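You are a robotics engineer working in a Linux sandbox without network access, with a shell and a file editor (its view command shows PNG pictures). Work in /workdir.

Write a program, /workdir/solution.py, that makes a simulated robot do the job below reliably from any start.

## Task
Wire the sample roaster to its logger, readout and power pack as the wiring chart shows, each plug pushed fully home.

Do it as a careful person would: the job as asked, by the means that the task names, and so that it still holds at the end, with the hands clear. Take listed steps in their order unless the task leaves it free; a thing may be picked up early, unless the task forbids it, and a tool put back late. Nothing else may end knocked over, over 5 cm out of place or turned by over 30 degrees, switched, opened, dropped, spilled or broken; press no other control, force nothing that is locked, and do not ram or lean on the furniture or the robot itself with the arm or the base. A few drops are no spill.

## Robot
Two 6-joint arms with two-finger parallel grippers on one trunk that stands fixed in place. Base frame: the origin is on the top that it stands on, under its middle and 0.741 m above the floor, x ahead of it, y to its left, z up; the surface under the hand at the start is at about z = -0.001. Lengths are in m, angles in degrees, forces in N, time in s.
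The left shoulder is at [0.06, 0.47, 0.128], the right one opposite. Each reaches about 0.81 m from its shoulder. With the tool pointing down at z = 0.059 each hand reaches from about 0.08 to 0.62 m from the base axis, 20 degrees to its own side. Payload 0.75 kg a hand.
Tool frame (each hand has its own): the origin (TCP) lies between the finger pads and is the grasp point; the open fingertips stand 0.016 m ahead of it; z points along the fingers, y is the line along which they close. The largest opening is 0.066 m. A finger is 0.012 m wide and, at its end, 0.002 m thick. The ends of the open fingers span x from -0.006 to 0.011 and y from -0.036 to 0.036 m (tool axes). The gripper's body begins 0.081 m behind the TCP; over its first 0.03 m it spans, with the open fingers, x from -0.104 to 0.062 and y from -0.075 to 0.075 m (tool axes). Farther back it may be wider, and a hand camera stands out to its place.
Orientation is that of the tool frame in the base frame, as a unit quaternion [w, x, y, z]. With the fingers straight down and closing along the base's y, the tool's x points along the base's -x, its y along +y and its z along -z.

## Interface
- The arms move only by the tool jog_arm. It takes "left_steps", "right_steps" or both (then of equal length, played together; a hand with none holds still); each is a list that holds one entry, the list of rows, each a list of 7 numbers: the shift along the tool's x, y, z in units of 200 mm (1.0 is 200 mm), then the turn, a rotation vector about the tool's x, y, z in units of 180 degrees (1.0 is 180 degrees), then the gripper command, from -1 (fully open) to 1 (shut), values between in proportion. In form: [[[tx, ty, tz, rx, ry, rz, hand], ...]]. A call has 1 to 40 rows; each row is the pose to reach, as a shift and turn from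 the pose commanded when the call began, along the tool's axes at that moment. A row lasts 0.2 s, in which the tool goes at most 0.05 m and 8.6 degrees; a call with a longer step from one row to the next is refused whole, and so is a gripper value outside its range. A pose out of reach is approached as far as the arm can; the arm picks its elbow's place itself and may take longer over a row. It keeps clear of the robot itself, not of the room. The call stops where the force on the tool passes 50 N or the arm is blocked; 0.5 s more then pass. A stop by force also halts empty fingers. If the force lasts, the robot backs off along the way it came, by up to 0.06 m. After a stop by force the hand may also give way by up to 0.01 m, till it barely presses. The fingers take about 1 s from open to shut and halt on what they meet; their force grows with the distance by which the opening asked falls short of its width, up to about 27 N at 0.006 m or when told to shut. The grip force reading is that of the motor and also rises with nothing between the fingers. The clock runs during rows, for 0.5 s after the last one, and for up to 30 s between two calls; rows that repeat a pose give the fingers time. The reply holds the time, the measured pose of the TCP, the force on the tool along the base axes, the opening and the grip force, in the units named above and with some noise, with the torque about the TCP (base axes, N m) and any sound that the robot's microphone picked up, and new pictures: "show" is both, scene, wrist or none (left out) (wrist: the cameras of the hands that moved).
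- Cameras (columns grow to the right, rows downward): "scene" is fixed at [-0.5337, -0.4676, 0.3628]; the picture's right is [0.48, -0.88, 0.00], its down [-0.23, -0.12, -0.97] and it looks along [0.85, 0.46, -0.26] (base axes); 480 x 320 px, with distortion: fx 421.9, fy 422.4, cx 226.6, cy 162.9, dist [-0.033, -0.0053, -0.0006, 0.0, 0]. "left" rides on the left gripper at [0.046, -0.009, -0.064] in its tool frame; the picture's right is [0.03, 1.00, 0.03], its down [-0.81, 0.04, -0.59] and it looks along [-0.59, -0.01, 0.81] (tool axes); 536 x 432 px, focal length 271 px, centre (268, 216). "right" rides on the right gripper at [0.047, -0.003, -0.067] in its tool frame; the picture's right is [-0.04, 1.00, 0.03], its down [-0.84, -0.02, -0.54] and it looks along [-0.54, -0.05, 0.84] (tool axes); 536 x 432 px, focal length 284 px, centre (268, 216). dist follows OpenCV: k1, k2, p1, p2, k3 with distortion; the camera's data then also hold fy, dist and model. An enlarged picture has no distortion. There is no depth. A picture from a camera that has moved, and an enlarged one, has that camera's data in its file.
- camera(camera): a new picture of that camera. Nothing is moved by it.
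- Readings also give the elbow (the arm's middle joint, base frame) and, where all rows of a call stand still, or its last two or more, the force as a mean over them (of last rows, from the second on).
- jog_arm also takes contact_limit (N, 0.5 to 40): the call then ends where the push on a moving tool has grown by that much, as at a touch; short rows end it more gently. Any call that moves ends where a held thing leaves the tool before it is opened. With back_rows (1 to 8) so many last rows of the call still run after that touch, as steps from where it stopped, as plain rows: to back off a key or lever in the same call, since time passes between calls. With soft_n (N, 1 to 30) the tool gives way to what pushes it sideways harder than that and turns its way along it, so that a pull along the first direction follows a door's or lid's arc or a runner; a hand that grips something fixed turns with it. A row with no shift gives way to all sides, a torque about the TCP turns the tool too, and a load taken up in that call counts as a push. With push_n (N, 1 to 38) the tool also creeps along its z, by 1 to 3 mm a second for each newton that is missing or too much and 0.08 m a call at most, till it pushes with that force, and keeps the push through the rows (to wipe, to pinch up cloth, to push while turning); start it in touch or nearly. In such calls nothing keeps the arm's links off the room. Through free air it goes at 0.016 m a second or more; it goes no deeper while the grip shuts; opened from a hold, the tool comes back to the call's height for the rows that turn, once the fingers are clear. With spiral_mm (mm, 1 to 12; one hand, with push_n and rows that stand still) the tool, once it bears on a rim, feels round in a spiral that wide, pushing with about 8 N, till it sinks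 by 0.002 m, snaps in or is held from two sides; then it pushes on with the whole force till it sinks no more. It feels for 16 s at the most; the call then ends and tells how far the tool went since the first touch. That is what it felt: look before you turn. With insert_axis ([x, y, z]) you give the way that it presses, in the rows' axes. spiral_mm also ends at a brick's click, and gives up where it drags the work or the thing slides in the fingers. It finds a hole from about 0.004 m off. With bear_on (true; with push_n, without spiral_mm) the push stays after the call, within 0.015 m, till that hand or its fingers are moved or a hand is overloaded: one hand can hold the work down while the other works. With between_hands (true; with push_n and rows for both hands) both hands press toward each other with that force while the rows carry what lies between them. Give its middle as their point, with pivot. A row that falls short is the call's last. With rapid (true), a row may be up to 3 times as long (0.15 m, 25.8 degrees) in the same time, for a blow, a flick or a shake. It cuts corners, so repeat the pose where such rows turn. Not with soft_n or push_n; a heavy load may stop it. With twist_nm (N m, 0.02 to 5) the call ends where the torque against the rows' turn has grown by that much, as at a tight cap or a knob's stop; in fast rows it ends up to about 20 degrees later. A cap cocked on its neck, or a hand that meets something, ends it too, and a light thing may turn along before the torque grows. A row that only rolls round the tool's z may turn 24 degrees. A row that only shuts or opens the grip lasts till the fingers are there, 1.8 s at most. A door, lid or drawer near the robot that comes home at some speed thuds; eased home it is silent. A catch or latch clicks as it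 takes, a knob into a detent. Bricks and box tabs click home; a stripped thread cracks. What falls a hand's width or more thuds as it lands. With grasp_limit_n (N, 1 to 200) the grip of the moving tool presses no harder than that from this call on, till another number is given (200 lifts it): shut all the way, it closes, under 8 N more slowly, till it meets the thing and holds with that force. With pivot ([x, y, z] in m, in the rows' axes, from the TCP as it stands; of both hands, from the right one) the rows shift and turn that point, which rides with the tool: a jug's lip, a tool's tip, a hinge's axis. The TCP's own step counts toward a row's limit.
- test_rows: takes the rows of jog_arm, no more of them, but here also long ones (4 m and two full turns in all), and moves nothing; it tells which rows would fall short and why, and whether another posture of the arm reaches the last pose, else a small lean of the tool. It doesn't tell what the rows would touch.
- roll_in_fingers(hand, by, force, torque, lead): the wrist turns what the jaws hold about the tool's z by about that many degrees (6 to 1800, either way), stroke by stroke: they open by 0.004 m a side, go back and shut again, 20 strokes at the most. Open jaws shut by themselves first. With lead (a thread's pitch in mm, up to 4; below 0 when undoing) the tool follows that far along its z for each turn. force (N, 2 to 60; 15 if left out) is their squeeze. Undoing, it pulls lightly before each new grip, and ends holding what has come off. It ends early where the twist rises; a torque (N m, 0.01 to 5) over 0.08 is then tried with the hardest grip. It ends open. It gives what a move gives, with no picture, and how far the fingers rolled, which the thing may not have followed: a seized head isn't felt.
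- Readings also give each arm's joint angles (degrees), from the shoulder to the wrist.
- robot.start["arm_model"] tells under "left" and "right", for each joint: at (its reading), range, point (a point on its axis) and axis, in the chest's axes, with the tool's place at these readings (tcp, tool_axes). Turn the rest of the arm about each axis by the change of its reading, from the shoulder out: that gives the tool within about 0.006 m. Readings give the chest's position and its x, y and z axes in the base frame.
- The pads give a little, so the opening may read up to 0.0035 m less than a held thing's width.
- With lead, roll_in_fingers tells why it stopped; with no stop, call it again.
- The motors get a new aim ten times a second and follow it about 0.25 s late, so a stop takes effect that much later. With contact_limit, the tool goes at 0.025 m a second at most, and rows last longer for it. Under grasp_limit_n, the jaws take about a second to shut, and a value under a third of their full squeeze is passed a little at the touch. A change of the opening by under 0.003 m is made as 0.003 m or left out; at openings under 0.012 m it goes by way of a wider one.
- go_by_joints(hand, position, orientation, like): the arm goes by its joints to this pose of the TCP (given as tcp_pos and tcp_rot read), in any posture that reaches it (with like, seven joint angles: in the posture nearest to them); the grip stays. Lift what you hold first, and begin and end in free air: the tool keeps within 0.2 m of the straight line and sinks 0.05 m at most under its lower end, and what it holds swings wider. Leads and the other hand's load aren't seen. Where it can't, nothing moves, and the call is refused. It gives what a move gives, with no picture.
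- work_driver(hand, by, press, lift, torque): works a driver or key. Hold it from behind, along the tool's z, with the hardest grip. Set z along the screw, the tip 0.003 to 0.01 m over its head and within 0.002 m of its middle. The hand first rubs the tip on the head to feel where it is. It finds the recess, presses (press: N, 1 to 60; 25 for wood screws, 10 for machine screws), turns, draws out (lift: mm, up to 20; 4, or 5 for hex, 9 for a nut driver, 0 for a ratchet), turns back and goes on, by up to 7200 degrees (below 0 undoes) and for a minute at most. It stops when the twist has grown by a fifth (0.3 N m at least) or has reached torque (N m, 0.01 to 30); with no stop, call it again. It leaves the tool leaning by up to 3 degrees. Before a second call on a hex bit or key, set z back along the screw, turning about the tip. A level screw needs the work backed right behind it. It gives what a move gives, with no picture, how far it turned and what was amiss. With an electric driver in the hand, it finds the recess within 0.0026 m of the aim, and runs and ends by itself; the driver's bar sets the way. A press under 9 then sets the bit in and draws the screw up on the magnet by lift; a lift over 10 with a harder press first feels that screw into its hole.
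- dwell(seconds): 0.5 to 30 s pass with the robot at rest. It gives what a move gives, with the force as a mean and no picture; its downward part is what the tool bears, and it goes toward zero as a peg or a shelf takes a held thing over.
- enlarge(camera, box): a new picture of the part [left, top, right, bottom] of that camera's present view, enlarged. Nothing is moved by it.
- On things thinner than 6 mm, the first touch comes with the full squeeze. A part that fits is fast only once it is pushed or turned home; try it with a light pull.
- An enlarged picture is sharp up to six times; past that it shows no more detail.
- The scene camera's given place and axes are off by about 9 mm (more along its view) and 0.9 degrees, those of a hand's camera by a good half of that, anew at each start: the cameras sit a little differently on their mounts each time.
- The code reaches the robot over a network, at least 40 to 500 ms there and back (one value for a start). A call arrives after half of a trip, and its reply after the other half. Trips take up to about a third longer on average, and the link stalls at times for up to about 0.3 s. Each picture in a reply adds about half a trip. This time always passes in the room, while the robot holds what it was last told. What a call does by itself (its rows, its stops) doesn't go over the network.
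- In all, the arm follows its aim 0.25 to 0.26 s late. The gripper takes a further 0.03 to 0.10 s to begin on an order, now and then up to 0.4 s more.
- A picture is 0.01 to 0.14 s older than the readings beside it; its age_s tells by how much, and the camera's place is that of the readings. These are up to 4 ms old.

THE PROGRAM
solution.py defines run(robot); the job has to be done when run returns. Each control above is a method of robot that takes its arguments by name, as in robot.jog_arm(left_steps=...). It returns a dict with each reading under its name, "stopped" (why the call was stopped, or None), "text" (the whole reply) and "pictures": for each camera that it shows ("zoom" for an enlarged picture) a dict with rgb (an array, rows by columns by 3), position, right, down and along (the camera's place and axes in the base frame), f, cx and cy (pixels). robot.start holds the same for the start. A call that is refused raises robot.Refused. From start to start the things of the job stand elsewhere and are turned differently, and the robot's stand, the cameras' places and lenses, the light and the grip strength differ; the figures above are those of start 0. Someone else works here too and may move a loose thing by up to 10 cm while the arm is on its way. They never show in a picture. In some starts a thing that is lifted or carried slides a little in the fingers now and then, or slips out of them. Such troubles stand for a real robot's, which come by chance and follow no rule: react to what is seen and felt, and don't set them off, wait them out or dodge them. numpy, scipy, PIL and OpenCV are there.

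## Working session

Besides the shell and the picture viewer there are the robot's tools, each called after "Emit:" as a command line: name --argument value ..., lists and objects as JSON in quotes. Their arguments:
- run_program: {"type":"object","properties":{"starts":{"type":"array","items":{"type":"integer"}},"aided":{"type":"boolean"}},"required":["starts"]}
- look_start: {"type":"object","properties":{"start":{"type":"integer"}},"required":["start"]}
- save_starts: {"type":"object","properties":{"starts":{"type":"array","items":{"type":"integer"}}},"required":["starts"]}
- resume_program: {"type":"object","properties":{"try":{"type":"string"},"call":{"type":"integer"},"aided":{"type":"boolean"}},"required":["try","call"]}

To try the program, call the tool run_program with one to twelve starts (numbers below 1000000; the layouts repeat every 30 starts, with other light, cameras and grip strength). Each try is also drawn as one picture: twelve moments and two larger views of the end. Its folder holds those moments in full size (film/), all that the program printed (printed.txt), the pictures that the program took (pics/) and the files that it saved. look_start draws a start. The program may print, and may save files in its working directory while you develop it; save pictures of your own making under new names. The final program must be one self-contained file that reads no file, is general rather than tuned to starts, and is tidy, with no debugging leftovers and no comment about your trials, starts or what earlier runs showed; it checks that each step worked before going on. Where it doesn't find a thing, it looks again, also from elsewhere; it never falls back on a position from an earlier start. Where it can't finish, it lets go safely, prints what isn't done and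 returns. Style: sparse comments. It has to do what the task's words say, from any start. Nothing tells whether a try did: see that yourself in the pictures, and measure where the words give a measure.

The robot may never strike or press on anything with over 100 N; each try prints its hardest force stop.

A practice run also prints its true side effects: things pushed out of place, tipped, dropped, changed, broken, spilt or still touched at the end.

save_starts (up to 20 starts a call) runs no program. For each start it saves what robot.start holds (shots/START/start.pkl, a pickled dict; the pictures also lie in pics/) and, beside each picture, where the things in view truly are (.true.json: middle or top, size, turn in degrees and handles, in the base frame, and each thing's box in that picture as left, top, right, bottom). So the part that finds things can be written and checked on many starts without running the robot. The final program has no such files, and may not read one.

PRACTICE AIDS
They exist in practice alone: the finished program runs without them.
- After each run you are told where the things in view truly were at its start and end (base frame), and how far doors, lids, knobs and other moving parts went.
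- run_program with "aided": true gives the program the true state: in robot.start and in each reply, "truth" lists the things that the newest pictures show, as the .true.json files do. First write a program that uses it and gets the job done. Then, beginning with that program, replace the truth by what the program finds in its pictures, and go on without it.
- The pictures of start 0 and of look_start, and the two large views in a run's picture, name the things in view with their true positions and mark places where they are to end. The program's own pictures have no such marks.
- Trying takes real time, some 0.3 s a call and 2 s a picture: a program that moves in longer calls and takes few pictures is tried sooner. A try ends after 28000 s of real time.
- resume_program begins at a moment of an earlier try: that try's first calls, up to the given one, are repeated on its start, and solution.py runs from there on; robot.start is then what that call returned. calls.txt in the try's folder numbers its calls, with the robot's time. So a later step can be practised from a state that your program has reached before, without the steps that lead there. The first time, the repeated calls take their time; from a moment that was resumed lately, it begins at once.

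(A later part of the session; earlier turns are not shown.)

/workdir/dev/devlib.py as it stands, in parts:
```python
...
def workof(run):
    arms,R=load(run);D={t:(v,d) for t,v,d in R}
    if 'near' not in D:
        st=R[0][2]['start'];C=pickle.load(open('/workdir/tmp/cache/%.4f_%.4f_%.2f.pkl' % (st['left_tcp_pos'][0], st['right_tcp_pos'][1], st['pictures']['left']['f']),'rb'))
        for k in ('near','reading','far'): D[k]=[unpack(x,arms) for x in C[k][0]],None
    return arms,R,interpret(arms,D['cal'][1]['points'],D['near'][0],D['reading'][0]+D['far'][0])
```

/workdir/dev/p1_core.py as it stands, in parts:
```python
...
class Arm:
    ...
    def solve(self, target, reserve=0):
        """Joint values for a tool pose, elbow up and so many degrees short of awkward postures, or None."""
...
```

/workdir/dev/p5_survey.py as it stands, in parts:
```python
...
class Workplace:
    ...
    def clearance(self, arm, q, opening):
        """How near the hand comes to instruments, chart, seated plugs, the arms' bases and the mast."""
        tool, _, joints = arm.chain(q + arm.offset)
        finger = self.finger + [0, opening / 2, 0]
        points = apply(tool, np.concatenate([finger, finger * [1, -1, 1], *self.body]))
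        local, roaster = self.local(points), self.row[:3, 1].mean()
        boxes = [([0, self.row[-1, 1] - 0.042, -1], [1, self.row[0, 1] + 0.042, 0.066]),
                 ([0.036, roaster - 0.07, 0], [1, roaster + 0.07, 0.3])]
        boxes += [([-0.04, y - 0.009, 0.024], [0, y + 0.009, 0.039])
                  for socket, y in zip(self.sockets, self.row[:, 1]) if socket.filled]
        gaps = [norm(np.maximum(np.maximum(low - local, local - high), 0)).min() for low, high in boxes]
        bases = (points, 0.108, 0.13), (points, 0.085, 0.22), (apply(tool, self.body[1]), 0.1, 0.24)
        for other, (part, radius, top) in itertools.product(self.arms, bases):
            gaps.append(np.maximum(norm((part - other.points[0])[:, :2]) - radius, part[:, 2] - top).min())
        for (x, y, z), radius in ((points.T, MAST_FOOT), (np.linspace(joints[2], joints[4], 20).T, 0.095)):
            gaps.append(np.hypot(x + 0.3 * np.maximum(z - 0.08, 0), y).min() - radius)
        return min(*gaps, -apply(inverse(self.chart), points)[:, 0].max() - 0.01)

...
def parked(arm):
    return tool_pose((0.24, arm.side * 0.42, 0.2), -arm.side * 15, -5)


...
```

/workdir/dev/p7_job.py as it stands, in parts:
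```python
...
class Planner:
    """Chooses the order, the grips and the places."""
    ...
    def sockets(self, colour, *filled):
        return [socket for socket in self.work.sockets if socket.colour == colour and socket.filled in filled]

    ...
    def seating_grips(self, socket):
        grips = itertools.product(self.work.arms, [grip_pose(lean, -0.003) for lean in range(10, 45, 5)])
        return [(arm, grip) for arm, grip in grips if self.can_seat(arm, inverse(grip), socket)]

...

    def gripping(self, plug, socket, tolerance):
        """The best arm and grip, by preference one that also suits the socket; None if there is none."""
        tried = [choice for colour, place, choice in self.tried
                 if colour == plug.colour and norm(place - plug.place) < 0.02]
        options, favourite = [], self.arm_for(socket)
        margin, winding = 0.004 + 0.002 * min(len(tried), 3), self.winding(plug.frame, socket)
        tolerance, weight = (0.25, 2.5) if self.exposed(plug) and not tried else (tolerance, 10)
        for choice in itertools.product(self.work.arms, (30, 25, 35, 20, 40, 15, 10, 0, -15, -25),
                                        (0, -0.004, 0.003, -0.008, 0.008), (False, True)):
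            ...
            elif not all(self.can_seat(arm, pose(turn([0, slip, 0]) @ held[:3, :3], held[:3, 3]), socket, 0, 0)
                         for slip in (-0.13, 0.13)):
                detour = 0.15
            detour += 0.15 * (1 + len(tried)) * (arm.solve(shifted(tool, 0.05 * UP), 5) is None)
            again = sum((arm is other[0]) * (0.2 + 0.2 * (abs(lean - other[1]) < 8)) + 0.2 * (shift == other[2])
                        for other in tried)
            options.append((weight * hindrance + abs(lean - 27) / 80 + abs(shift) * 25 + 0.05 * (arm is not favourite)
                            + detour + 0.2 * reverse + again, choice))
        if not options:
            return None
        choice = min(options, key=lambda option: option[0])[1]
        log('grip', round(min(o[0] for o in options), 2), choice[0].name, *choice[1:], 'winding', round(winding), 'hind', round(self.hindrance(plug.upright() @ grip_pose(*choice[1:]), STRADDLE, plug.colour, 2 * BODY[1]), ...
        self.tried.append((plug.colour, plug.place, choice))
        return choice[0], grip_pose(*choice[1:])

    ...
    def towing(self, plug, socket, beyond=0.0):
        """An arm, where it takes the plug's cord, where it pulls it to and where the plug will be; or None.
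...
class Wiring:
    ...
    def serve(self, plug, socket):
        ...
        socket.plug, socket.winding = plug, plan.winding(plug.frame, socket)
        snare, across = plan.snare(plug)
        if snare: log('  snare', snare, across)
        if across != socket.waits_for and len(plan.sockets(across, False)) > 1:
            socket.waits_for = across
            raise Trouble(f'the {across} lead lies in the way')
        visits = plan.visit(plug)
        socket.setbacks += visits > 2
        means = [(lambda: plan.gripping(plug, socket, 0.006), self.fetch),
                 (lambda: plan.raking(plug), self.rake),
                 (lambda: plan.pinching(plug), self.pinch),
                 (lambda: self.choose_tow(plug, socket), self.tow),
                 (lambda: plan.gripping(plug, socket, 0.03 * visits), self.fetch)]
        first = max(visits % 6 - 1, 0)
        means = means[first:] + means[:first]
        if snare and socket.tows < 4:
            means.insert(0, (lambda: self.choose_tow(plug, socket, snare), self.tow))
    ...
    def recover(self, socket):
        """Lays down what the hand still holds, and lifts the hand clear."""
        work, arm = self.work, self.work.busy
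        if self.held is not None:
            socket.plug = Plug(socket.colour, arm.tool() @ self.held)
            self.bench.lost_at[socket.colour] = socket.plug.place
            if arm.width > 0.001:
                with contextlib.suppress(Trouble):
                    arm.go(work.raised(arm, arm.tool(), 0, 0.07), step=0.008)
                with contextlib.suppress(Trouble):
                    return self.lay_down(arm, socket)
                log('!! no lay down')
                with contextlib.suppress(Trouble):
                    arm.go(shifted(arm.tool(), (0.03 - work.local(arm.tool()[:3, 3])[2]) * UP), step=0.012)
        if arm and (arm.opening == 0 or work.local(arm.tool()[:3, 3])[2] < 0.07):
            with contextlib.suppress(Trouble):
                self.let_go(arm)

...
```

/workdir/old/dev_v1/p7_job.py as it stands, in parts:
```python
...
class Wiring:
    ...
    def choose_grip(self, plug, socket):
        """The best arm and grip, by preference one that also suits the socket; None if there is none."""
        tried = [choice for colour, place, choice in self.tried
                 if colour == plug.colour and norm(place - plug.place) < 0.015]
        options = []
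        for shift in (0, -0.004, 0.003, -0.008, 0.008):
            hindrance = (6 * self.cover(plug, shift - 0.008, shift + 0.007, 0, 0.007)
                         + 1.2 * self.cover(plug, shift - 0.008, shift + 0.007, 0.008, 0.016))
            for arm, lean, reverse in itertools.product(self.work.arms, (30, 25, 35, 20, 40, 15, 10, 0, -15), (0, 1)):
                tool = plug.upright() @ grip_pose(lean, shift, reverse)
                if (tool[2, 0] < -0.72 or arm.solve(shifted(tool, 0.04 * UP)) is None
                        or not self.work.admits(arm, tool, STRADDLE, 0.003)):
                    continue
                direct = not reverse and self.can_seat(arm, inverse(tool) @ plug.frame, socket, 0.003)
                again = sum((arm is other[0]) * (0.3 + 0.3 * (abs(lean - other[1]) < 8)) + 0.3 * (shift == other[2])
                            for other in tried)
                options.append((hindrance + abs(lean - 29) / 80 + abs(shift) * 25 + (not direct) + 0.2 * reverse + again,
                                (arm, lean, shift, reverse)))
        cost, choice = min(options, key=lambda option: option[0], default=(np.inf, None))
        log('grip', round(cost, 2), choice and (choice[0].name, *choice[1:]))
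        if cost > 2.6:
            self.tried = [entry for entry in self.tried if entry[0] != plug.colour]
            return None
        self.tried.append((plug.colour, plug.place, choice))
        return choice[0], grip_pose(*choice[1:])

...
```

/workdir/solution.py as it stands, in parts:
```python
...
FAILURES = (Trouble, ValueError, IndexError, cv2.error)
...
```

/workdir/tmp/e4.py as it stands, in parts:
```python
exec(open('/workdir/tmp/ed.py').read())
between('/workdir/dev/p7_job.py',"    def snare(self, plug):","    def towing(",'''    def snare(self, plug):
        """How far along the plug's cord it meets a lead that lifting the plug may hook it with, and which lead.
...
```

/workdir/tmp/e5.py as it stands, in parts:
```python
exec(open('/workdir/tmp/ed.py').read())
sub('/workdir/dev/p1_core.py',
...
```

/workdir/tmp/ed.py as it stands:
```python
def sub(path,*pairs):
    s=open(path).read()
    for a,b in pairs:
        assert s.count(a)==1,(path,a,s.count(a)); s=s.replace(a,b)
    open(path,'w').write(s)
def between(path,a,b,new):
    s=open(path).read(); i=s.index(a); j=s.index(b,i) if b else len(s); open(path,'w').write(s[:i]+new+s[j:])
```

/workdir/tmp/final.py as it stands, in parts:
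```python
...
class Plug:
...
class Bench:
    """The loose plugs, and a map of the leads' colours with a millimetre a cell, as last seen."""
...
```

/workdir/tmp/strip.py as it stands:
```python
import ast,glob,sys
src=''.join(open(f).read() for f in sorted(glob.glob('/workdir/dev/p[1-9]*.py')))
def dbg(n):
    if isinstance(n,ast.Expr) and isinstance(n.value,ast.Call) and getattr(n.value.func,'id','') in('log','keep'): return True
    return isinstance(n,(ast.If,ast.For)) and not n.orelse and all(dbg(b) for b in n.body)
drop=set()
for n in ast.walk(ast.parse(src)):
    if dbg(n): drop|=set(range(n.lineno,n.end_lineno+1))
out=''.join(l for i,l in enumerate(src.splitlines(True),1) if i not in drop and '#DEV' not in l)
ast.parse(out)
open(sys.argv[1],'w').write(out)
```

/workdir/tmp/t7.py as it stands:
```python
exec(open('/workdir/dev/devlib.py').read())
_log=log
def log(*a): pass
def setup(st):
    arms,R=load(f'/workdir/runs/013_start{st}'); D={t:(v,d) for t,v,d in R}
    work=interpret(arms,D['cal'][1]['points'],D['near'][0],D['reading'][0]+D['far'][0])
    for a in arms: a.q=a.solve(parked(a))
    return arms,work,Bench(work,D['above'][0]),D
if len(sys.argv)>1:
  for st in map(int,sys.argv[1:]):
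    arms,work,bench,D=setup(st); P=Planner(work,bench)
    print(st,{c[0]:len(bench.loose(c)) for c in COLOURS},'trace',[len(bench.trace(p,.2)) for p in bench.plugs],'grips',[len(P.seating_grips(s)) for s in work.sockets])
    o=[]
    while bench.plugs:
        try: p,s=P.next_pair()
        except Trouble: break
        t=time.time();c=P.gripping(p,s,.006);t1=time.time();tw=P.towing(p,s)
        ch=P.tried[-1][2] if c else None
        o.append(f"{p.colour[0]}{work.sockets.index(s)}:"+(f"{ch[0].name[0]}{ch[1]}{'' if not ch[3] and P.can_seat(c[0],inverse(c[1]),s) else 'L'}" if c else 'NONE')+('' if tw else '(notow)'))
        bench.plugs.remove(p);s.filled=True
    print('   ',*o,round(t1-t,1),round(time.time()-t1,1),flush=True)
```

```bash
cd /workdir && sed -i 's/self.body\[1\]), 0.1, 0.24)/self.body[1]), 0.11, 0.24)/' dev/p5_survey.py && cat > tmp/q7.py <<'E'
exec(open('/workdir/dev/devlib.py').read())
_l=log
for run,k,c,n in (('024_start184',30,'blue',8),('022_start156',52,'white',9),('024_start177',66,'white',9),('024_start176',103,'white',9)):
    log=lambda *a:0
    arms,R,work=workof('/workdir/runs/'+run)
    for a in arms: a.q=a.solve(parked(a))
    B=Bench(work,R[k-1][1]); P=Planner(work,B); log=_l
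    p=Plug(c,R[k][2]['plug']); s=work.sockets[n]; print(run,R[k][0],[len(P.seating_grips(s)) for s in work.sockets])
    print(P.gripping(p,s,.006) is not None, P.towing(p,s) is not None)
E
python3 -W ignore tmp/q7.py;  python3 -W ignore tmp/t7.py 120 123 124 126
```

```text
024_start184 inspect [3, 3, 3, 14, 11, 8, 7, 7, 7, 3]
grip 0.16 right 40 0 False winding -91 hind 0.0
tow 0.08 3 right [0.012 0.059 0.   ] beyond 0.0
True True
022_start156 inspect [3, 3, 3, 14, 11, 7, 7, 7, 7, 4]
grip 1.16 right 40 0 False winding -76 hind 0.0
tow 0.09 3 right [-0.001  0.06   0.   ] beyond 0.0
True True
024_start177 inspect [3, 3, 3, 14, 13, 10, 7, 7, 7, 3]
grip 0.09 right 20 0 False winding -73 hind 0.0
tow 0.09 3 right [-0.021  0.034  0.   ] beyond 0.0
True True
024_start176 inspect [3, 3, 3, 12, 14, 13, 10, 7, 7, 7]
grip 0.46 right 10 -0.004 False winding -2 hind 0.0
tow 0.12 3 right [-0.02   0.057  0.   ] beyond 0.0
True True
120 {'r': 2, 'y': 2, 'g': 2, 'b': 2, 'w': 2} trace [13, 40, 40, 38, 40, 40, 40, 34, 40, 40] grips [3, 3, 3, 14, 14, 13, 10, 7, 7, 3]
    b8:r0L b6:r30 g2:l35 g3:r25 r0:l35 r4:r25(notow) w9:r35L w7:r25 y1:r25L y5:r-25L 0.1 0.2
123 {'r': 2, 'y': 2, 'g': 2, 'b': 2, 'w': 2} trace [40, 40, 40, 40, 40, 40, 40, 40, 40, 40] grips [3, 3, 3, 7, 11, 12, 10, 7, 7, 7]
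    g2:l35 g3:l35 b8:r25 b6:r25 r0:l35 r4:l25 w9:r25 w7:r25 y1:r25L y5:r35 0.3 0.6
124 {'r': 2, 'y': 1, 'g': 2, 'b': 2, 'w': 2} trace [40, 37, 9, 40, 40, 40, 40, 40, 25] grips [3, 3, 3, 14, 11, 8, 7, 7, 7, 3]
    g2:l35 g3:r25 r0:l15L r4:l30(notow) b8:r40 b6:r30 w9:r25L w7:r25 y5:r15 0.4 1.0
126 {'r': 2, 'y': 2, 'g': 2, 'b': 2, 'w': 2} trace [40, 40, 40, 40, 40, 40, 40, 40, 40, 40] grips [3, 3, 3, 14, 11, 7, 7, 7, 7, 4]
    g2:l35 g3:r25 b8:NONE b6:NONE r0:l35 r4:r25 w9:r40L w7:r25 y1:l35 y5:r0L 0.1 0.5
```

```bash
cd /workdir && sed -i 's/self.body\[1\]), 0.11, 0.24)/self.body[1]), 0.125, 0.24)/' dev/p5_survey.py && python3 -W ignore tmp/q7.py;  python3 -W ignore tmp/t7.py 120 124 126 | grep -v trace; sed -n 1,400p tmp/final.py | grep -c "" 
```

```text
024_start184 inspect [3, 3, 3, 14, 11, 8, 7, 7, 7, 3]
grip 2.05 right -25 -0.008 True winding -91 hind 0.0
tow 0.08 3 right [0.012 0.059 0.   ] beyond 0.0
True True
022_start156 inspect [3, 3, 3, 14, 11, 7, 7, 7, 7, 4]
tow 0.1 3 right [0.029 0.052 0.   ] beyond 0.0
False True
024_start177 inspect [3, 3, 3, 14, 13, 10, 7, 7, 7, 3]
grip 0.09 right 20 0 False winding -73 hind 0.0
tow 0.09 3 right [-0.021  0.034  0.   ] beyond 0.0
True True
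024_start176 inspect [3, 3, 3, 12, 14, 13, 10, 7, 7, 7]
grip 0.46 right 10 -0.004 False winding -2 hind 0.0
tow 0.12 3 right [-0.02   0.057  0.   ] beyond 0.0
True True
    b8:r0L b6:r30 g2:l35 g3:r25 r0:l35 r4:r25(notow) w9:r-15L w7:r25 y1:r25L y5:r-25L 0.1 0.2
    g2:l35 g3:r25 r0:l15L r4:l30(notow) b8:NONE b6:r30 w9:r25L w7:r25 y5:r15 0.4 1.0
    g2:l35 g3:r25 b8:NONE b6:NONE r0:l35 r4:r25 w9:NONE w7:r25 y1:l35 y5:r0L 0.1 0.5
400
```

```bash
cd /workdir && cat > tmp/e6.py <<'E'
exec(open('/workdir/tmp/ed.py').read())
sub('/workdir/dev/p7_job.py',
("def gripping(self, plug, socket, tolerance):","def gripping(self, plug, socket, tolerance, worst=np.inf):"),
("""        if not options:
            return None
        choice = min(options, key=lambda option: option[0])[1]
""","""        cost, choice = min(options, key=lambda option: option[0], default=(np.inf, None))
        if cost >= worst:
            return None
"""),
("plan.gripping(plug, socket, 0.006)","plan.gripping(plug, socket, 0.006, 1.9)"))
s=open('/workdir/dev/p7_job.py').read().replace('suppress(Trouble)','suppress(*FAILURES)'); open('/workdir/dev/p7_job.py','w').write(s)
E
python3 tmp/e6.py && python3 -W ignore tmp/t7.py 124 | tail -1 && python3 tmp/strip.py solution.py && python3 tmp/lint.py solution.py && mkdir -p old/dev_v7 && cp dev/*.py old/dev_v7/ && cp solution.py old/final_v7.py && grep -n "#" solution.py | grep -v -- "-----" | cut -c1-150; ls runs/024_start174/pics | tail -5; ls runs/024_start174/pics | wc -l
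```

```text
    g2:l35 g3:r25 r0:l15L r4:l30(notow) b8:NONE b6:r30 w9:r25L w7:r25 y5:r15 0.4 1.0
unused in rake {'socket'}
unused in pinch {'socket'}
undefined set()
1976                 print(f'Not done: the {socket.colour} plug for socket {number} from the left {state}.')
1983         print(f'Nothing is wired: {trouble}.')
14:# How far each joint trails its command because of friction.
16:# Each joint's stiffness in N m a radian.
18:# Two convex pieces of a shut finger, in the tool's frame.
31:# A picture that shows too little to compute with fails a step as well.
270:        # A joint that has moved trails by its dead band; the rest of the lead is sag.
461:        # A view that was taken off its read pose lets go of it.
517:# Width and height of the dark mouth of each kind of socket.
648:    # A line is drawn as two blocks of the lead's colour with a bar between them.
683:# A plug's frame lies in the middle of its body, with x toward the tip.
759:    # An edge with one strong hue on both sides lies between two faces of the plug.
889:# Tool poses (place, yaw, lean, spin) well above the bench that turn every joint, for the calibration.
897:# Rail, bracket, camera and wrist, as boxes in the tool's frame.
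1232:# The fingers' openings round a cord, across a plug and from end to end of its body.
1235:# The fingers' ends and the room between them, with a margin; y is in parts of half the opening.
1617:        # The width tells whether the plug is held by its narrow sides, by its broad ones or by two edges.
1740:            # The catch sounds a little short of home.
1747:        # The camera sits off the hand's middle; from this place it sees the mouth between the fingers.
1789:            # The outline may have caught the edge of the socket's plate.
464_zoom.png
466_zoom.json
466_zoom.png
469_zoom.json
469_zoom.png
268
```

Emit:
run_program --starts '[185,186,187,188,189,190,191,192,193,194,195,196]'

```text
start 185: the program ran to its end; ended at 1107 s after 560 calls; force stops 0; side effects: none; picture: runs/026_start185/film.png
truly, at the start (base frame, m): red lead middle [0.286, 0.011, -0.004]; red plug middle [0.346, 0.228, -0.001], turned -46.0 degrees; red plug middle [0.26, -0.221, -0.001], turned 168.0 degrees; yellow lead middle [0.117, -0.141, -0.005]; green lead middle [0.393, -0.034, -0.005]; green plug middle [0.404, 0.149, -0.001], turned 25.0 degrees; green plug middle [0.349, -0.22, -0.001], turned 179.0 degrees; blue lead middle [0.318, -0.177, -0.005]; blue plug middle [0.349, -0.01, -0.001], turned 0.0 degrees; blue plug middle [0.299, -0.345, -0.001], turned -174.0 degrees; white lead middle [0.279, -0.126, -0.005]; white plug middle [0.315, 0.061, -0.001], turned 12.0 degrees; white plug middle [0.219, -0.309, -0.001], turned -178.0 degrees; wiring chart middle [0.574, -0.172, 0.143], turned -96.0 degrees; tube cap middle [0.399, 0.331, 0.0], turned -124.0 degrees; tube cap middle [0.255, 0.36, 0.0], turned -59.0 degrees
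truly, at the end (base frame, m): red lead middle [0.337, 0.104, 0.009]; red plug middle [0.466, 0.216, 0.026], turned -101.0 degrees; red plug middle [0.415, -0.045, 0.026], turned -100.0 degrees; yellow lead middle [0.325, 0.062, 0.008]; yellow plug middle [0.456, 0.163, 0.026], turned -101.0 degrees; yellow plug middle [0.407, -0.088, 0.026], turned -100.0 degrees; green lead middle [0.337, 0.077, 0.008]; green plug middle [0.446, 0.109, 0.026], turned -101.0 degrees; green plug middle [0.424, -0.003, 0.026], turned -101.0 degrees; blue lead middle [0.301, -0.185, 0.012]; blue plug middle [0.396, -0.129, 0.026], turned -103.0 degrees; blue plug middle [0.365, -0.293, 0.026], turned -101.0 degrees; white lead middle [0.28, -0.284, 0.007]; white plug middle [0.389, -0.172, 0.026], turned -101.0 degrees; white plug middle [0.341, -0.421, 0.026], turned -101.0 degrees; tube cap middle [0.255, 0.36, 0.0], turned -59.0 degrees

start 186: the program ran to its end; ended at 876 s after 487 calls; force stops 0; side effects: none; picture: runs/026_start186/film.png
truly, at the start (base frame, m): red lead middle [0.22, -0.007, -0.001]; red plug middle [0.288, 0.199, 0.003], turned -47.0 degrees; red plug middle [0.218, -0.235, 0.003], turned 168.0 degrees; yellow lead middle [0.15, -0.077, -0.001]; yellow plug middle [0.197, 0.151, 0.003], turned -12.0 degrees; yellow plug middle [0.103, -0.306, 0.003], turned 168.0 degrees; green lead middle [0.308, -0.022, -0.001]; green plug middle [0.406, 0.113, 0.003], turned -74.0 degrees; green plug middle [0.313, -0.207, 0.003], turned -173.0 degrees; blue lead middle [0.359, -0.131, -0.001]; blue plug middle [0.418, 0.028, 0.003], turned -18.0 degrees; blue plug middle [0.327, -0.296, 0.003], turned 179.0 degrees; white lead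 middle [0.165, -0.19, 0.0]; white plug middle [0.139, 0.008, 0.004], turned 18.0 degrees; white plug middle [0.171, -0.391, 0.003], turned -177.0 degrees; wiring chart middle [0.544, -0.242, 0.155], turned -101.0 degrees
truly, at the end (base frame, m): red lead middle [0.312, 0.068, 0.011]; red plug middle [0.443, 0.175, 0.029], turned -101.0 degrees; red plug middle [0.389, -0.084, 0.029], turned -101.0 degrees; yellow lead middle [0.301, 0.021, 0.012]; yellow plug middle [0.434, 0.125, 0.029], turned -101.0 degrees; yellow plug middle [0.381, -0.125, 0.029], turned -100.0 degrees; green lead middle [0.312, 0.036, 0.012]; green plug middle [0.424, 0.074, 0.029], turned -101.0 degrees; green plug middle [0.397, -0.044, 0.029], turned -101.0 degrees; blue lead middle [0.273, -0.231, 0.013]; blue plug middle [0.371, -0.165, 0.029], turned -101.0 degrees; blue plug middle [0.339, -0.33, 0.028], turned -103.0 degrees; white lead middle [0.255, -0.322, 0.013]; white plug middle [0.364, -0.205, 0.028], turned -102.0 degrees; white plug middle [0.315, -0.458, 0.029], turned -101.0 degrees; tube cap middle [0.271, 0.404, 0.004], turned -56.0 degrees

start 187: the program ran to its end; ended at 808 s after 425 calls; force stops 0; side effects: none; picture: runs/026_start187/film.png
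truly, at the start (base frame, m): red lead middle [0.306, 0.019, 0.001]; red plug middle [0.354, 0.224, 0.005], turned -51.0 degrees; red plug middle [0.263, -0.206, 0.005], turned 155.0 degrees; yellow lead middle [0.132, 0.106, 0.001]; yellow plug middle [0.249, 0.278, 0.005], turned -51.0 degrees; yellow plug middle [0.155, -0.105, 0.005], turned -161.0 degrees; green lead middle [0.307, -0.069, 0.004]; green plug middle [0.291, 0.123, 0.007], turned -167.0 degrees; green plug middle [0.282, -0.261, 0.005], turned -13.0 degrees; blue lead middle [0.33, -0.278, 0.001]; blue plug middle [0.357, -0.127, 0.005], turned -3.0 degrees; blue plug middle [0.284, -0.437, 0.005], turned 169.0 degrees; white lead middle [0.192, -0.156, 0.001]; white plug middle [0.246, 0.032, 0.005], turned -7.0 degrees; white plug middle [0.23, -0.328, 0.005], turned -130.0 degrees; wiring chart middle [0.544, -0.207, 0.165], turned -104.0 degrees
truly, at the end (base frame, m): red lead middle [0.324, 0.115, 0.016]; red plug middle [0.46, 0.22, 0.032], turned -104.0 degrees; red plug middle [0.395, -0.038, 0.032], turned -104.0 degrees; yellow lead middle [0.309, 0.071, 0.014]; yellow plug middle [0.447, 0.167, 0.032], turned -104.0 degrees; yellow plug middle [0.385, -0.08, 0.032], turned -104.0 degrees; green lead middle [0.319, 0.078, 0.019]; green plug middle [0.434, 0.115, 0.032], turned 76.0 degrees; green plug middle [0.406, 0.004, 0.032], turned 76.0 degrees; blue lead middle [0.272, -0.188, 0.015]; blue plug middle [0.372, -0.121, 0.032], turned -104.0 degrees; blue plug middle [0.333, -0.283, 0.032], turned -104.0 degrees; white lead middle [0.246, -0.269, 0.016]; white plug middle [0.362, -0.164, 0.032], turned -104.0 degrees; white plug middle [0.302, -0.41, 0.032], turned -104.0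 degrees; tube cap middle [0.253, 0.407, 0.006], turned -89.0 degrees

start 188: the program ran to its end; ended at 837 s after 465 calls; force stops 0; side effects: none; picture: runs/026_start188/film.png
truly, at the start (base frame, m): red lead middle [0.344, 0.033, 0.001]; red plug middle [0.348, 0.253, 0.005], turned -17.0 degrees; red plug middle [0.344, -0.184, 0.005], turned 150.0 degrees; yellow lead middle [0.237, -0.003, 0.001]; yellow plug middle [0.276, 0.223, 0.005], turned -23.0 degrees; yellow plug middle [0.159, -0.212, 0.005], turned 146.0 degrees; green lead middle [0.447, 0.04, 0.001]; green plug middle [0.406, 0.212, 0.005], turned 52.0 degrees; green plug middle [0.432, -0.152, 0.005], turned 180.0 degrees; blue lead middle [0.403, -0.177, 0.001]; blue plug middle [0.399, -0.009, 0.005], turned 1.0 degrees; blue plug middle [0.343, -0.324, 0.005], turned 132.0 degrees; white lead middle [0.275, -0.112, 0.001]; white plug middle [0.27, 0.085, 0.005], turned 5.0 degrees; white plug middle [0.216, -0.297, 0.005], turned 155.0 degrees; wiring chart middle [0.666, -0.162, 0.151], turned -90.0 degrees
truly, at the end (base frame, m): red lead middle [0.362, 0.093, 0.013]; red plug middle [0.468, -0.04, 0.031], turned -90.0 degrees; yellow lead middle [0.364, 0.059, 0.012]; yellow plug middle [0.468, -0.082, 0.031], turned -90.0 degrees; green lead middle [0.368, 0.061, 0.014]; green plug middle [0.468, 0.002, 0.031], turned -90.0 degrees; blue lead middle [0.383, -0.208, 0.013]; blue plug middle [0.466, -0.124, 0.031], turned -91.0 degrees; blue plug middle [0.467, -0.292, 0.031], turned -90.0 degrees; white lead middle [0.38, -0.299, 0.015]; white plug middle [0.467, -0.166, 0.031], turned -90.0 degrees; white plug middle [0.467, -0.422, 0.031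], turned -91.0 degrees; tube cap middle [0.262, 0.327, 0.006], turned -64.0 degrees; tube cap middle [0.354, 0.357, 0.006], turned -79.0 degrees

start 189: the program ran to its end; ended at 870 s after 489 calls; force stops 3, the hardest at 53 N; side effects: none; picture: runs/026_start189/film.png
truly, at the start (base frame, m): red lead middle [0.322, 0.07, -0.004]; red plug middle [0.397, 0.287, 0.0], turned -29.0 degrees; yellow lead middle [0.211, -0.054, -0.004]; yellow plug middle [0.135, -0.269, 0.0], turned 167.0 degrees; green lead middle [0.34, -0.127, -0.003]; green plug middle [0.388, 0.055, 0.0], turned 8.0 degrees; green plug middle [0.297, -0.315, 0.001], turned 173.0 degrees; blue lead middle [0.312, -0.23, -0.004]; blue plug middle [0.303, -0.062, 0.0], turned 1.0 degrees; blue plug middle [0.33, -0.393, 0.0], turned 174.0 degrees; white lead middle [0.193, -0.083, -0.003]; white plug middle [0.202, -0.275, 0.0], turned 160.0 degrees; wiring chart middle [0.546, -0.144, 0.16], turned -99.0 degrees; light switch rocker middle [0.606, -0.418, 0.497], turned to 7.0 degrees (shut -7.0, open 7.0)
truly, at the end (base frame, m): red lead middle [0.307, 0.134, 0.008]; yellow lead middle [0.297, 0.082, 0.008]; yellow plug middle [0.385, -0.058, 0.027], turned -98.0 degrees; green lead middle [0.307, 0.081, 0.009]; green plug middle [0.397, 0.026, 0.027], turned -98.0 degrees; blue lead middle [0.282, -0.174, 0.01]; blue plug middle [0.377, -0.099, 0.027], turned -98.0 degrees; blue plug middle [0.353, -0.265, 0.026], turned -98.0 degrees; white lead middle [0.267, -0.262, 0.01]; white plug middle [0.371, -0.141, 0.026], turned -98.0 degrees; white plug middle [0.335, -0.394, 0.026], turned -98.0 degrees; lot block middle [0.256, 0.689, 0.014],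 turned -81.0 degrees; dust cover middle [0.344, 0.696, 0.022], turned -83.0 degrees; slate display stand middle [0.456, 0.72, 0.008], turned -88.0 degrees; wiring chart middle [0.546, -0.144, 0.16], turned -99.0 degrees
truly, parts that move: light switch rocker turns from -7 (shut) to 7 (open) degrees: 7 at the start, 7 to 7 on the way, 7 at the end

start 190: the program ran to its end; ended at 1226 s after 640 calls; force stops 0; side effects: none; picture: runs/026_start190/film.png
truly, at the start (base frame, m): red lead middle [0.368, -0.127, -0.001]; red plug middle [0.332, 0.089, 0.003], turned -12.0 degrees; red plug middle [0.397, -0.346, 0.003], turned -139.0 degrees; yellow lead middle [0.185, -0.081, -0.001]; yellow plug middle [0.205, 0.109, 0.003], turned 50.0 degrees; yellow plug middle [0.102, -0.288, 0.003], turned 175.0 degrees; green lead middle [0.407, -0.059, -0.001]; green plug middle [0.412, 0.108, 0.003], turned -38.0 degrees; green plug middle [0.406, -0.233, 0.003], turned 149.0 degrees; blue lead middle [0.325, -0.197, -0.001]; blue plug middle [0.351, -0.029, 0.003], turned -10.0 degrees; blue plug middle [0.322, -0.359, 0.003], turned -161.0 degrees; white lead middle [0.268, -0.012, -0.001]; white plug middle [0.348, 0.167, 0.003], turned -40.0 degrees; white plug middle [0.269, -0.204, 0.003], turned -155.0 degrees; wiring chart middle [0.614, -0.183, 0.148], turned -99.0 degrees
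truly, at the end (base frame, m): red lead middle [0.369, 0.115, 0.01]; red plug middle [0.499, 0.233, 0.029], turned -99.0 degrees; red plug middle [0.454, -0.029, 0.029], turned -99.0 degrees; yellow lead middle [0.362, 0.077, 0.011]; yellow plug middle [0.49, 0.181, 0.029], turned -99.0 degrees; yellow plug middle [0.447, -0.07, 0.029], turned -99.0 degrees; green lead middle [0.378, 0.099, 0.012]; green plug middle [0.482, 0.129, 0.029], turned -99.0 degrees; green plug middle [0.46, 0.013, 0.029], turned -99.0 degrees; blue lead middle [0.35, -0.166, 0.012]; blue plug middle [0.438, -0.111, 0.029], turned -100.0 degrees; blue plug middle [0.411, -0.276, 0.029], turned -101.0 degrees; white lead middle [0.326, -0.27, 0.011]; white plug middle [0.432, -0.153, 0.029], turned -99.0 degrees; white plug middle [0.391, -0.405, 0.029], turned -99.0 degrees; wiring chart middle [0.614, -0.183, 0.148], turned -99.0 degrees

start 191: the program ran to its end; ended at 1040 s after 591 calls; force stops 3, the hardest at 56 N; side effects: none; picture: runs/026_start191/film.png
truly, at the start (base frame, m): red lead middle [0.251, -0.041, -0.005]; red plug middle [0.351, 0.13, -0.002], turned -72.0 degrees; red plug middle [0.267, -0.267, -0.002], turned -172.0 degrees; yellow lead middle [0.267, -0.16, -0.006]; yellow plug middle [0.334, 0.065, -0.002], turned -17.0 degrees; yellow plug middle [0.199, -0.383, -0.002], turned 163.0 degrees; green lead middle [0.35, -0.11, -0.005]; green plug middle [0.378, 0.08, -0.002], turned 1.0 degrees; green plug middle [0.294, -0.295, -0.002], turned 161.0 degrees; blue lead middle [0.332, -0.203, -0.005]; blue plug middle [0.399, -0.046, -0.002], turned -29.0 degrees; blue plug middle [0.268, -0.358, -0.002], turned 130.0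 degrees; white lead middle [0.209, -0.143, -0.006]; white plug middle [0.193, 0.055, -0.002], turned 2.0 degrees; white plug middle [0.184, -0.336, -0.002], turned 167.0 degrees; wiring chart middle [0.546, -0.299, 0.143], turned -103.0 degrees
truly, at the end (base frame, m): red lead middle [0.328, 0.061, 0.007]; red plug middle [0.465, 0.162, 0.024], turned -104.0 degrees; red plug middle [0.399, -0.095, 0.024], turned -104.0 degrees; yellow lead middle [0.317, 0.014, 0.005]; yellow plug middle [0.452, 0.111, 0.024], turned -104.0 degrees; green lead middle [0.323, 0.02, 0.008]; green plug middle [0.44, 0.06, 0.024], turned -104.0 degrees; green plug middle [0.409, -0.054, 0.024], turned -104.0 degrees; blue lead middle [0.279, -0.239, 0.007]; blue plug middle [0.337, -0.34, 0.024], turned -103.0 degrees; white lead middle [0.253, -0.325, 0.006]; white plug middle [0.306, -0.465, 0.023], turned -104.0 degrees; wiring chart middle [0.546, -0.299, 0.143], turned -103.0 degrees

start 192: the program ran to its end; ended at 917 s after 514 calls; force stops 0; side effects: none; picture: runs/026_start192/film.png
truly, at the start (base frame, m): red lead middle [0.306, 0.05, 0.001]; red plug middle [0.386, 0.246, 0.004], turned -60.0 degrees; red plug middle [0.2, -0.146, 0.004], turned 131.0 degrees; yellow lead middle [0.192, 0.071, 0.0]; yellow plug middle [0.286, 0.269, 0.004], turned -61.0 degrees; yellow plug middle [0.162, -0.153, 0.004], turned -166.0 degrees; green lead middle [0.375, -0.108, 0.0]; green plug middle [0.39, 0.069, 0.004], turned 20.0 degrees; green plug middle [0.329, -0.275, 0.004], turned -171.0 degrees; blue lead middle [0.312, -0.2, 0.0]; blue plug middle [0.326, -0.03, 0.004], turned -5.0 degrees; blue plug middle [0.25, -0.342,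 0.004], turned 120.0 degrees; white lead middle [0.281, -0.055, 0.0]; white plug middle [0.271, 0.138, 0.004], turned -10.0 degrees; white plug middle [0.277, -0.245, 0.004], turned 159.0 degrees; wiring chart middle [0.553, -0.204, 0.164], turned -102.0 degrees
truly, at the end (base frame, m): red lead middle [0.319, 0.109, 0.012]; red plug middle [0.451, 0.221, 0.03], turned -100.0 degrees; red plug middle [0.401, -0.039, 0.03], turned -100.0 degrees; yellow lead middle [0.313, 0.072, 0.013]; yellow plug middle [0.441, 0.17, 0.03], turned -100.0 degrees; yellow plug middle [0.394, -0.081, 0.03], turned -100.0 degrees; green lead middle [0.324, 0.083, 0.014]; green plug middle [0.432, 0.118, 0.03], turned -100.0 degrees; green plug middle [0.408, 0.002, 0.03], turned -100.0 degrees; blue lead middle [0.287, -0.191, 0.014]; blue plug middle [0.384, -0.122, 0.03], turned -100.0 degrees; blue plug middle [0.354, -0.287, 0.03], turned -100.0 degrees; white lead middle [0.269, -0.271, 0.014]; white plug middle [0.377, -0.163, 0.03], turned -100.0 degrees; white plug middle [0.332, -0.415, 0.03], turned -100.0 degrees; tube cap middle [0.265, 0.428, 0.006], turned -126.0 degrees

start 193: the program ran to its end; ended at 977 s after 500 calls; force stops 3, the hardest at 56 N; side effects: none; picture: runs/026_start193/film.png
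truly, at the start (base frame, m): red lead middle [0.35, 0.009, -0.007]; red plug middle [0.361, 0.242, -0.004], turned -1.0 degrees; red plug middle [0.31, -0.219, -0.003], turned 158.0 degrees; yellow lead middle [0.158, -0.118, -0.008]; yellow plug middle [0.107, 0.11, -0.004], turned 16.0 degrees; yellow plug middle [0.205, -0.344, -0.004], turned -152.0 degrees; green lead middle [0.459, -0.047, -0.008]; green plug middle [0.456, 0.146, -0.004], turned -3.0 degrees; green plug middle [0.453, -0.24, -0.004], turned 165.0 degrees; blue lead middle [0.392, -0.135, -0.008]; blue plug middle [0.383, 0.036, -0.004], turned 3.0 degrees; blue plug middle [0.399, -0.305, -0.004], turned -177.0 degrees; white lead middle [0.323, -0.245, -0.008]; white plug middle [0.325, -0.046, -0.004], turned 8.0 degrees; white plug middle [0.299, -0.442, -0.004], turned -172.0 degrees; wiring chart middle [0.649, -0.105, 0.153], turned -85.0 degrees
truly, at the end (base frame, m): red lead middle [0.349, 0.111, 0.004]; red plug middle [0.447, 0.257, 0.022], turned -86.0 degrees; red plug middle [0.462, -0.008, 0.022], turned -86.0 degrees; yellow lead middle [0.349, 0.075, 0.005]; yellow plug middle [0.451, 0.206, 0.022], turned -86.0 degrees; yellow plug middle [0.465, -0.049, 0.022], turned -86.0 degrees; green lead middle [0.357, 0.095, 0.007]; green plug middle [0.455, 0.155, 0.021], turned -86.0 degrees; green plug middle [0.459, 0.032, 0.021], turned -86.0 degrees; blue lead middle [0.389, -0.181, 0.005]; blue plug middle [0.466, -0.09, 0.022], turned -86.0 degrees; blue plug middle [0.478, -0.258, 0.021], turned -86.0 degrees; white lead middle [0.394, -0.267, 0.006]; white plug middle [0.469, -0.13, 0.021], turned -86.0 degrees; white plug middle [0.488, -0.388, 0.021], turned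 -86.0 degrees; tube cap middle [0.233, 0.359, -0.003], turned -130.0 degrees

start 194: the program ran to its end; ended at 817 s after 464 calls; force stops 1, the hardest at 53 N; side effects: none; picture: runs/026_start194/film.png
truly, at the start (base frame, m): red lead middle [0.268, -0.137, 0.002]; red plug middle [0.332, 0.085, 0.006], turned -15.0 degrees; red plug middle [0.221, -0.363, 0.006], turned 178.0 degrees; yellow lead middle [0.192, -0.037, 0.002]; yellow plug middle [0.216, 0.183, 0.006], turned 15.0 degrees; yellow plug middle [0.082, -0.234, 0.006], turned 155.0 degrees; green lead middle [0.367, -0.017, 0.002]; green plug middle [0.41, 0.172, 0.006], turned -13.0 degrees; green plug middle [0.323, -0.208, 0.006], turned 167.0 degrees; blue lead middle [0.36, -0.124, 0.004]; blue plug middle [0.343, 0.047, 0.006], turned 2.0 degrees; blue plug middle [0.359, -0.294, 0.006], turned 169.0 degrees; white lead middle [0.267, -0.026, 0.003]; white plug middle [0.33, 0.159, 0.006], turned -32.0 degrees; white plug middle [0.268, -0.225, 0.007], turned -177.0 degrees; wiring chart middle [0.564, -0.194, 0.166], turned -101.0 degrees
truly, at the end (base frame, m): red lead middle [0.32, 0.114, 0.015]; red plug middle [0.449, 0.225, 0.034], turned -100.0 degrees; red plug middle [0.401, -0.036, 0.034], turned -100.0 degrees; yellow lead middle [0.31, 0.07, 0.016]; yellow plug middle [0.439, 0.171, 0.034], turned -100.0 degrees; yellow plug middle [0.393, -0.08, 0.034], turned -100.0 degrees; green lead middle [0.318, 0.083, 0.017]; green plug middle [0.429, 0.117, 0.034], turned -100.0 degrees; green plug middle [0.409, 0.007, 0.034], turned -100.0 degrees; blue lead middle [0.295, -0.169, 0.018]; blue plug middle [0.383, -0.121, 0.033], turned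 -104.0 degrees; blue plug middle [0.354, -0.286, 0.033], turned -100.0 degrees; white lead middle [0.267, -0.277, 0.015]; white plug middle [0.376, -0.165, 0.034], turned -100.0 degrees; white plug middle [0.331, -0.414, 0.034], turned -100.0 degrees; tube cap middle [0.297, 0.371, 0.007], turned -89.0 degrees

start 195: the program ran to its end; ended at 747 s after 437 calls; force stops 1, the hardest at 51 N; side effects: none; picture: runs/026_start195/film.png
truly, at the start (base frame, m): red lead middle [0.317, 0.159, -0.002]; red plug middle [0.424, 0.363, 0.002], turned -24.0 degrees; red plug middle [0.303, -0.043, 0.002], turned -129.0 degrees; yellow lead middle [0.154, -0.029, -0.002]; yellow plug middle [0.173, 0.185, 0.002], turned -45.0 degrees; yellow plug middle [0.114, -0.232, 0.002], turned 130.0 degrees; green lead middle [0.384, 0.062, -0.001]; green plug middle [0.422, 0.25, 0.002], turned -22.0 degrees; green plug middle [0.378, -0.132, 0.002], turned 179.0 degrees; blue lead middle [0.362, -0.068, 0.0]; blue plug middle [0.431, 0.09, 0.002], turned -23.0 degrees; blue plug middle [0.277, -0.216, 0.002], turned 142.0 degrees; white lead middle [0.343, -0.174, -0.001]; white plug middle [0.33, 0.024, 0.002], turned 8.0 degrees; white plug middle [0.282, -0.355, 0.002], turned 137.0 degrees; wiring chart middle [0.619, -0.075, 0.147], turned -94.0 degrees
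truly, at the end (base frame, m): red lead middle [0.34, 0.182, 0.01]; red plug middle [0.451, 0.305, 0.028], turned -92.0 degrees; red plug middle [0.441, 0.04, 0.028], turned -92.0 degrees; yellow lead middle [0.336, 0.13, 0.01]; yellow plug middle [0.449, 0.252, 0.028], turned -92.0 degrees; yellow plug middle [0.44, -0.003, 0.029], turned -91.0 degrees; green lead middle [0.344, 0.145, 0.011]; green plug middle [0.448, 0.199, 0.028], turned -92.0 degrees; green plug middle [0.443, 0.082, 0.028], turned -91.0 degrees; blue lead middle [0.351, -0.124, 0.014]; blue plug middle [0.436, -0.045, 0.029], turned -93.0 degrees; blue plug middle [0.432, -0.213, 0.028], turned -91.0 degrees; white lead middle [0.346, -0.213, 0.009]; white plug middle [0.436, -0.088, 0.028], turned -92.0 degrees; white plug middle [0.429, -0.342, 0.028], turned -92.0 degrees; tube cap middle [0.299, 0.409, 0.003], turned -108.0 degrees

start 196: the program ran to its end; ended at 764 s after 450 calls; force stops 0; side effects: none; picture: runs/026_start196/film.png
truly, at the start (base frame, m): red lead middle [0.321, -0.066, -0.004]; red plug middle [0.348, 0.16, 0.0], turned -25.0 degrees; red plug middle [0.304, -0.291, 0.0], turned 151.0 degrees; yellow lead middle [0.22, -0.002, -0.004]; yellow plug middle [0.232, 0.226, 0.0], turned -17.0 degrees; green lead middle [0.414, -0.053, -0.004]; green plug middle [0.453, 0.128, 0.0], turned 4.0 degrees; green plug middle [0.416, -0.2, 0.0], turned -127.0 degrees; blue lead middle [0.346, -0.132, -0.001]; blue plug middle [0.406, 0.024, 0.0], turned -25.0 degrees; blue plug middle [0.349, -0.297, 0.001], turned -160.0 degrees; white lead middle [0.251, -0.204, -0.004]; white plug middle [0.283, -0.005, 0.0], turned -9.0 degrees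; wiring chart middle [0.62, -0.148, 0.149], turned -100.0 degrees; tube cap middle [0.37, 0.384, 0.001], turned -93.0 degrees; tube cap middle [0.282, 0.382, 0.001], turned -103.0 degrees
truly, at the end (base frame, m): red lead middle [0.362, 0.137, 0.008]; red plug middle [0.488, 0.251, 0.027], turned -98.0 degrees; yellow lead middle [0.354, 0.09, 0.008]; yellow plug middle [0.48, 0.198, 0.027], turned -98.0 degrees; yellow plug middle [0.443, -0.055, 0.027], turned -98.0 degrees; green lead middle [0.367, 0.102, 0.01]; green plug middle [0.473, 0.145, 0.027], turned -98.0 degrees; blue lead middle [0.34, -0.167, 0.01]; blue plug middle [0.435, -0.097, 0.027], turned -98.0 degrees; blue plug middle [0.412, -0.262, 0.027], turned -98.0 degrees; white lead middle [0.325, -0.257, 0.012]; white plug middle [0.429, -0.139, 0.027], turned -99.0 degrees; white plug middle [0.394, -0.391, 0.027], turned -98.0 degrees; tube cap middle [0.282, 0.382, 0.001], turned -103.0 degrees; tube cap middle [0.279, 0.484, 0.001], turned -65.0 degrees; tube cap middle [0.37, 0.384, 0.001], turned -93.0 degrees
```

```bash
cd /workdir; ls -d runs/026_*; for d in runs/026_*; do echo "== $d"; cat $d/printed.txt 2>/dev/null; done; ls runs/026_188* | head -30; wc solution.py; cat dev/devlib.py
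```

```text
runs/026_start185
runs/026_start186
runs/026_start187
runs/026_start188
runs/026_start189
runs/026_start190
runs/026_start191
runs/026_start192
runs/026_start193
runs/026_start194
runs/026_start195
runs/026_start196
== runs/026_start185
== runs/026_start186
== runs/026_start187
== runs/026_start188
== runs/026_start189
== runs/026_start190
== runs/026_start191
== runs/026_start192
== runs/026_start193
== runs/026_start194
== runs/026_start195
== runs/026_start196
  1985  12770 106160 solution.py
# offline helpers
import pickle, glob, sys, os, json
import numpy as np
np.set_printoptions(precision=4,suppress=True,linewidth=200)
for _f in sorted(glob.glob('/workdir/dev/p[0-9]*.py')): exec(compile(open(_f).read(),_f,'exec'))
class FakeRobot:
    def __init__(s,start): s.start=start
def save(name,rgb): cv2.imwrite('/workdir/tmp/'+name,np.clip(rgb,0,255).astype(np.uint8)[...,::-1] if rgb.ndim==3 else np.clip(rgb,0,255).astype(np.uint8))
def tile(ims,cols,name='m.png',scale=1):
    ims=[np.dstack([i]*3) if i.ndim==2 else i for i in ims]
    ims=[np.clip(i,0,255).astype(np.uint8) for i in ims]
    if scale!=1: ims=[cv2.resize(i,None,fx=scale,fy=scale,interpolation=cv2.INTER_AREA) for i in ims]
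    h=max(i.shape[0] for i in ims);w=max(i.shape[1] for i in ims)
    W=np.zeros((h*((len(ims)+cols-1)//cols),w*cols,3),np.uint8)
    for k,i in enumerate(ims): W[k//cols*h:k//cols*h+i.shape[0],k%cols*w:k%cols*w+i.shape[1]]=i
    save(name,W)
def flip(im,text=None):
    im=np.ascontiguousarray(im[::-1,::-1])
    if text is not None: cv2.putText(im,str(text),(4,22),0,0.7,(0,255,255),2)
    return im
LOGFILE=None
def load(run,calibrated=True):
    if not os.path.isdir(str(run)): run=sorted(glob.glob(f'/workdir/runs/*_start{run}'))[-1]
    R=[]
    with open(run+'/data.pkl','rb') as f:
        while True:
            try: R.append(pickle.load(f))
            except EOFError: break
    st=R[0][2]['start']; arms=[Arm(FakeRobot(st),n) for n in('left','right')]
    for t,v,d in R:
        if t=='cal' and calibrated:
            for a,(o,m) in zip(arms,d['cal']): a.offset,a.mount=o,m
    return arms,[(t,[unpack(x,arms) for x in v],d) for t,v,d in R]
def draw_fit(v,frame,scale,edge=None,kind='jack'):
    im=v.rgb.copy();e=outline(v,frame,scale)
    for p in outline_pixels(v,frame,scale,*e[:3]): cv2.circle(im,tuple(((p-.5)*16).astype(int)),16,(0,255,255),-1,cv2.LINE_AA,4)
    if edge is not None:
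        for p,w in zip(edge[3],edge[4]):
            if w>.12: cv2.circle(im,tuple(((p-.5)*16).astype(int)),10,(255,0,255),-1,cv2.LINE_AA,4)
    p=v.project(apply(frame,[(BODY[0]+PIN_LENGTH[kind])*scale,0,0]));cv2.drawMarker(im,tuple(p.astype(int)),(0,255,0),0,8)
    return im
def workof(run):
    arms,R=load(run);D={t:(v,d) for t,v,d in R}
    if 'near' not in D:
        st=R[0][2]['start'];C=pickle.load(open('/workdir/tmp/cache/%.4f_%.4f_%.2f.pkl' % (st['left_tcp_pos'][0], st['right_tcp_pos'][1], st['pictures']['left']['f']),'rb'))
        for k in ('near','reading','far'): D[k]=[unpack(x,arms) for x in C[k][0]],None
    return arms,R,interpret(arms,D['cal'][1]['points'],D['near'][0],D['reading'][0]+D['far'][0])ls: cannot access 'runs/026_188*': No such file or directory
```

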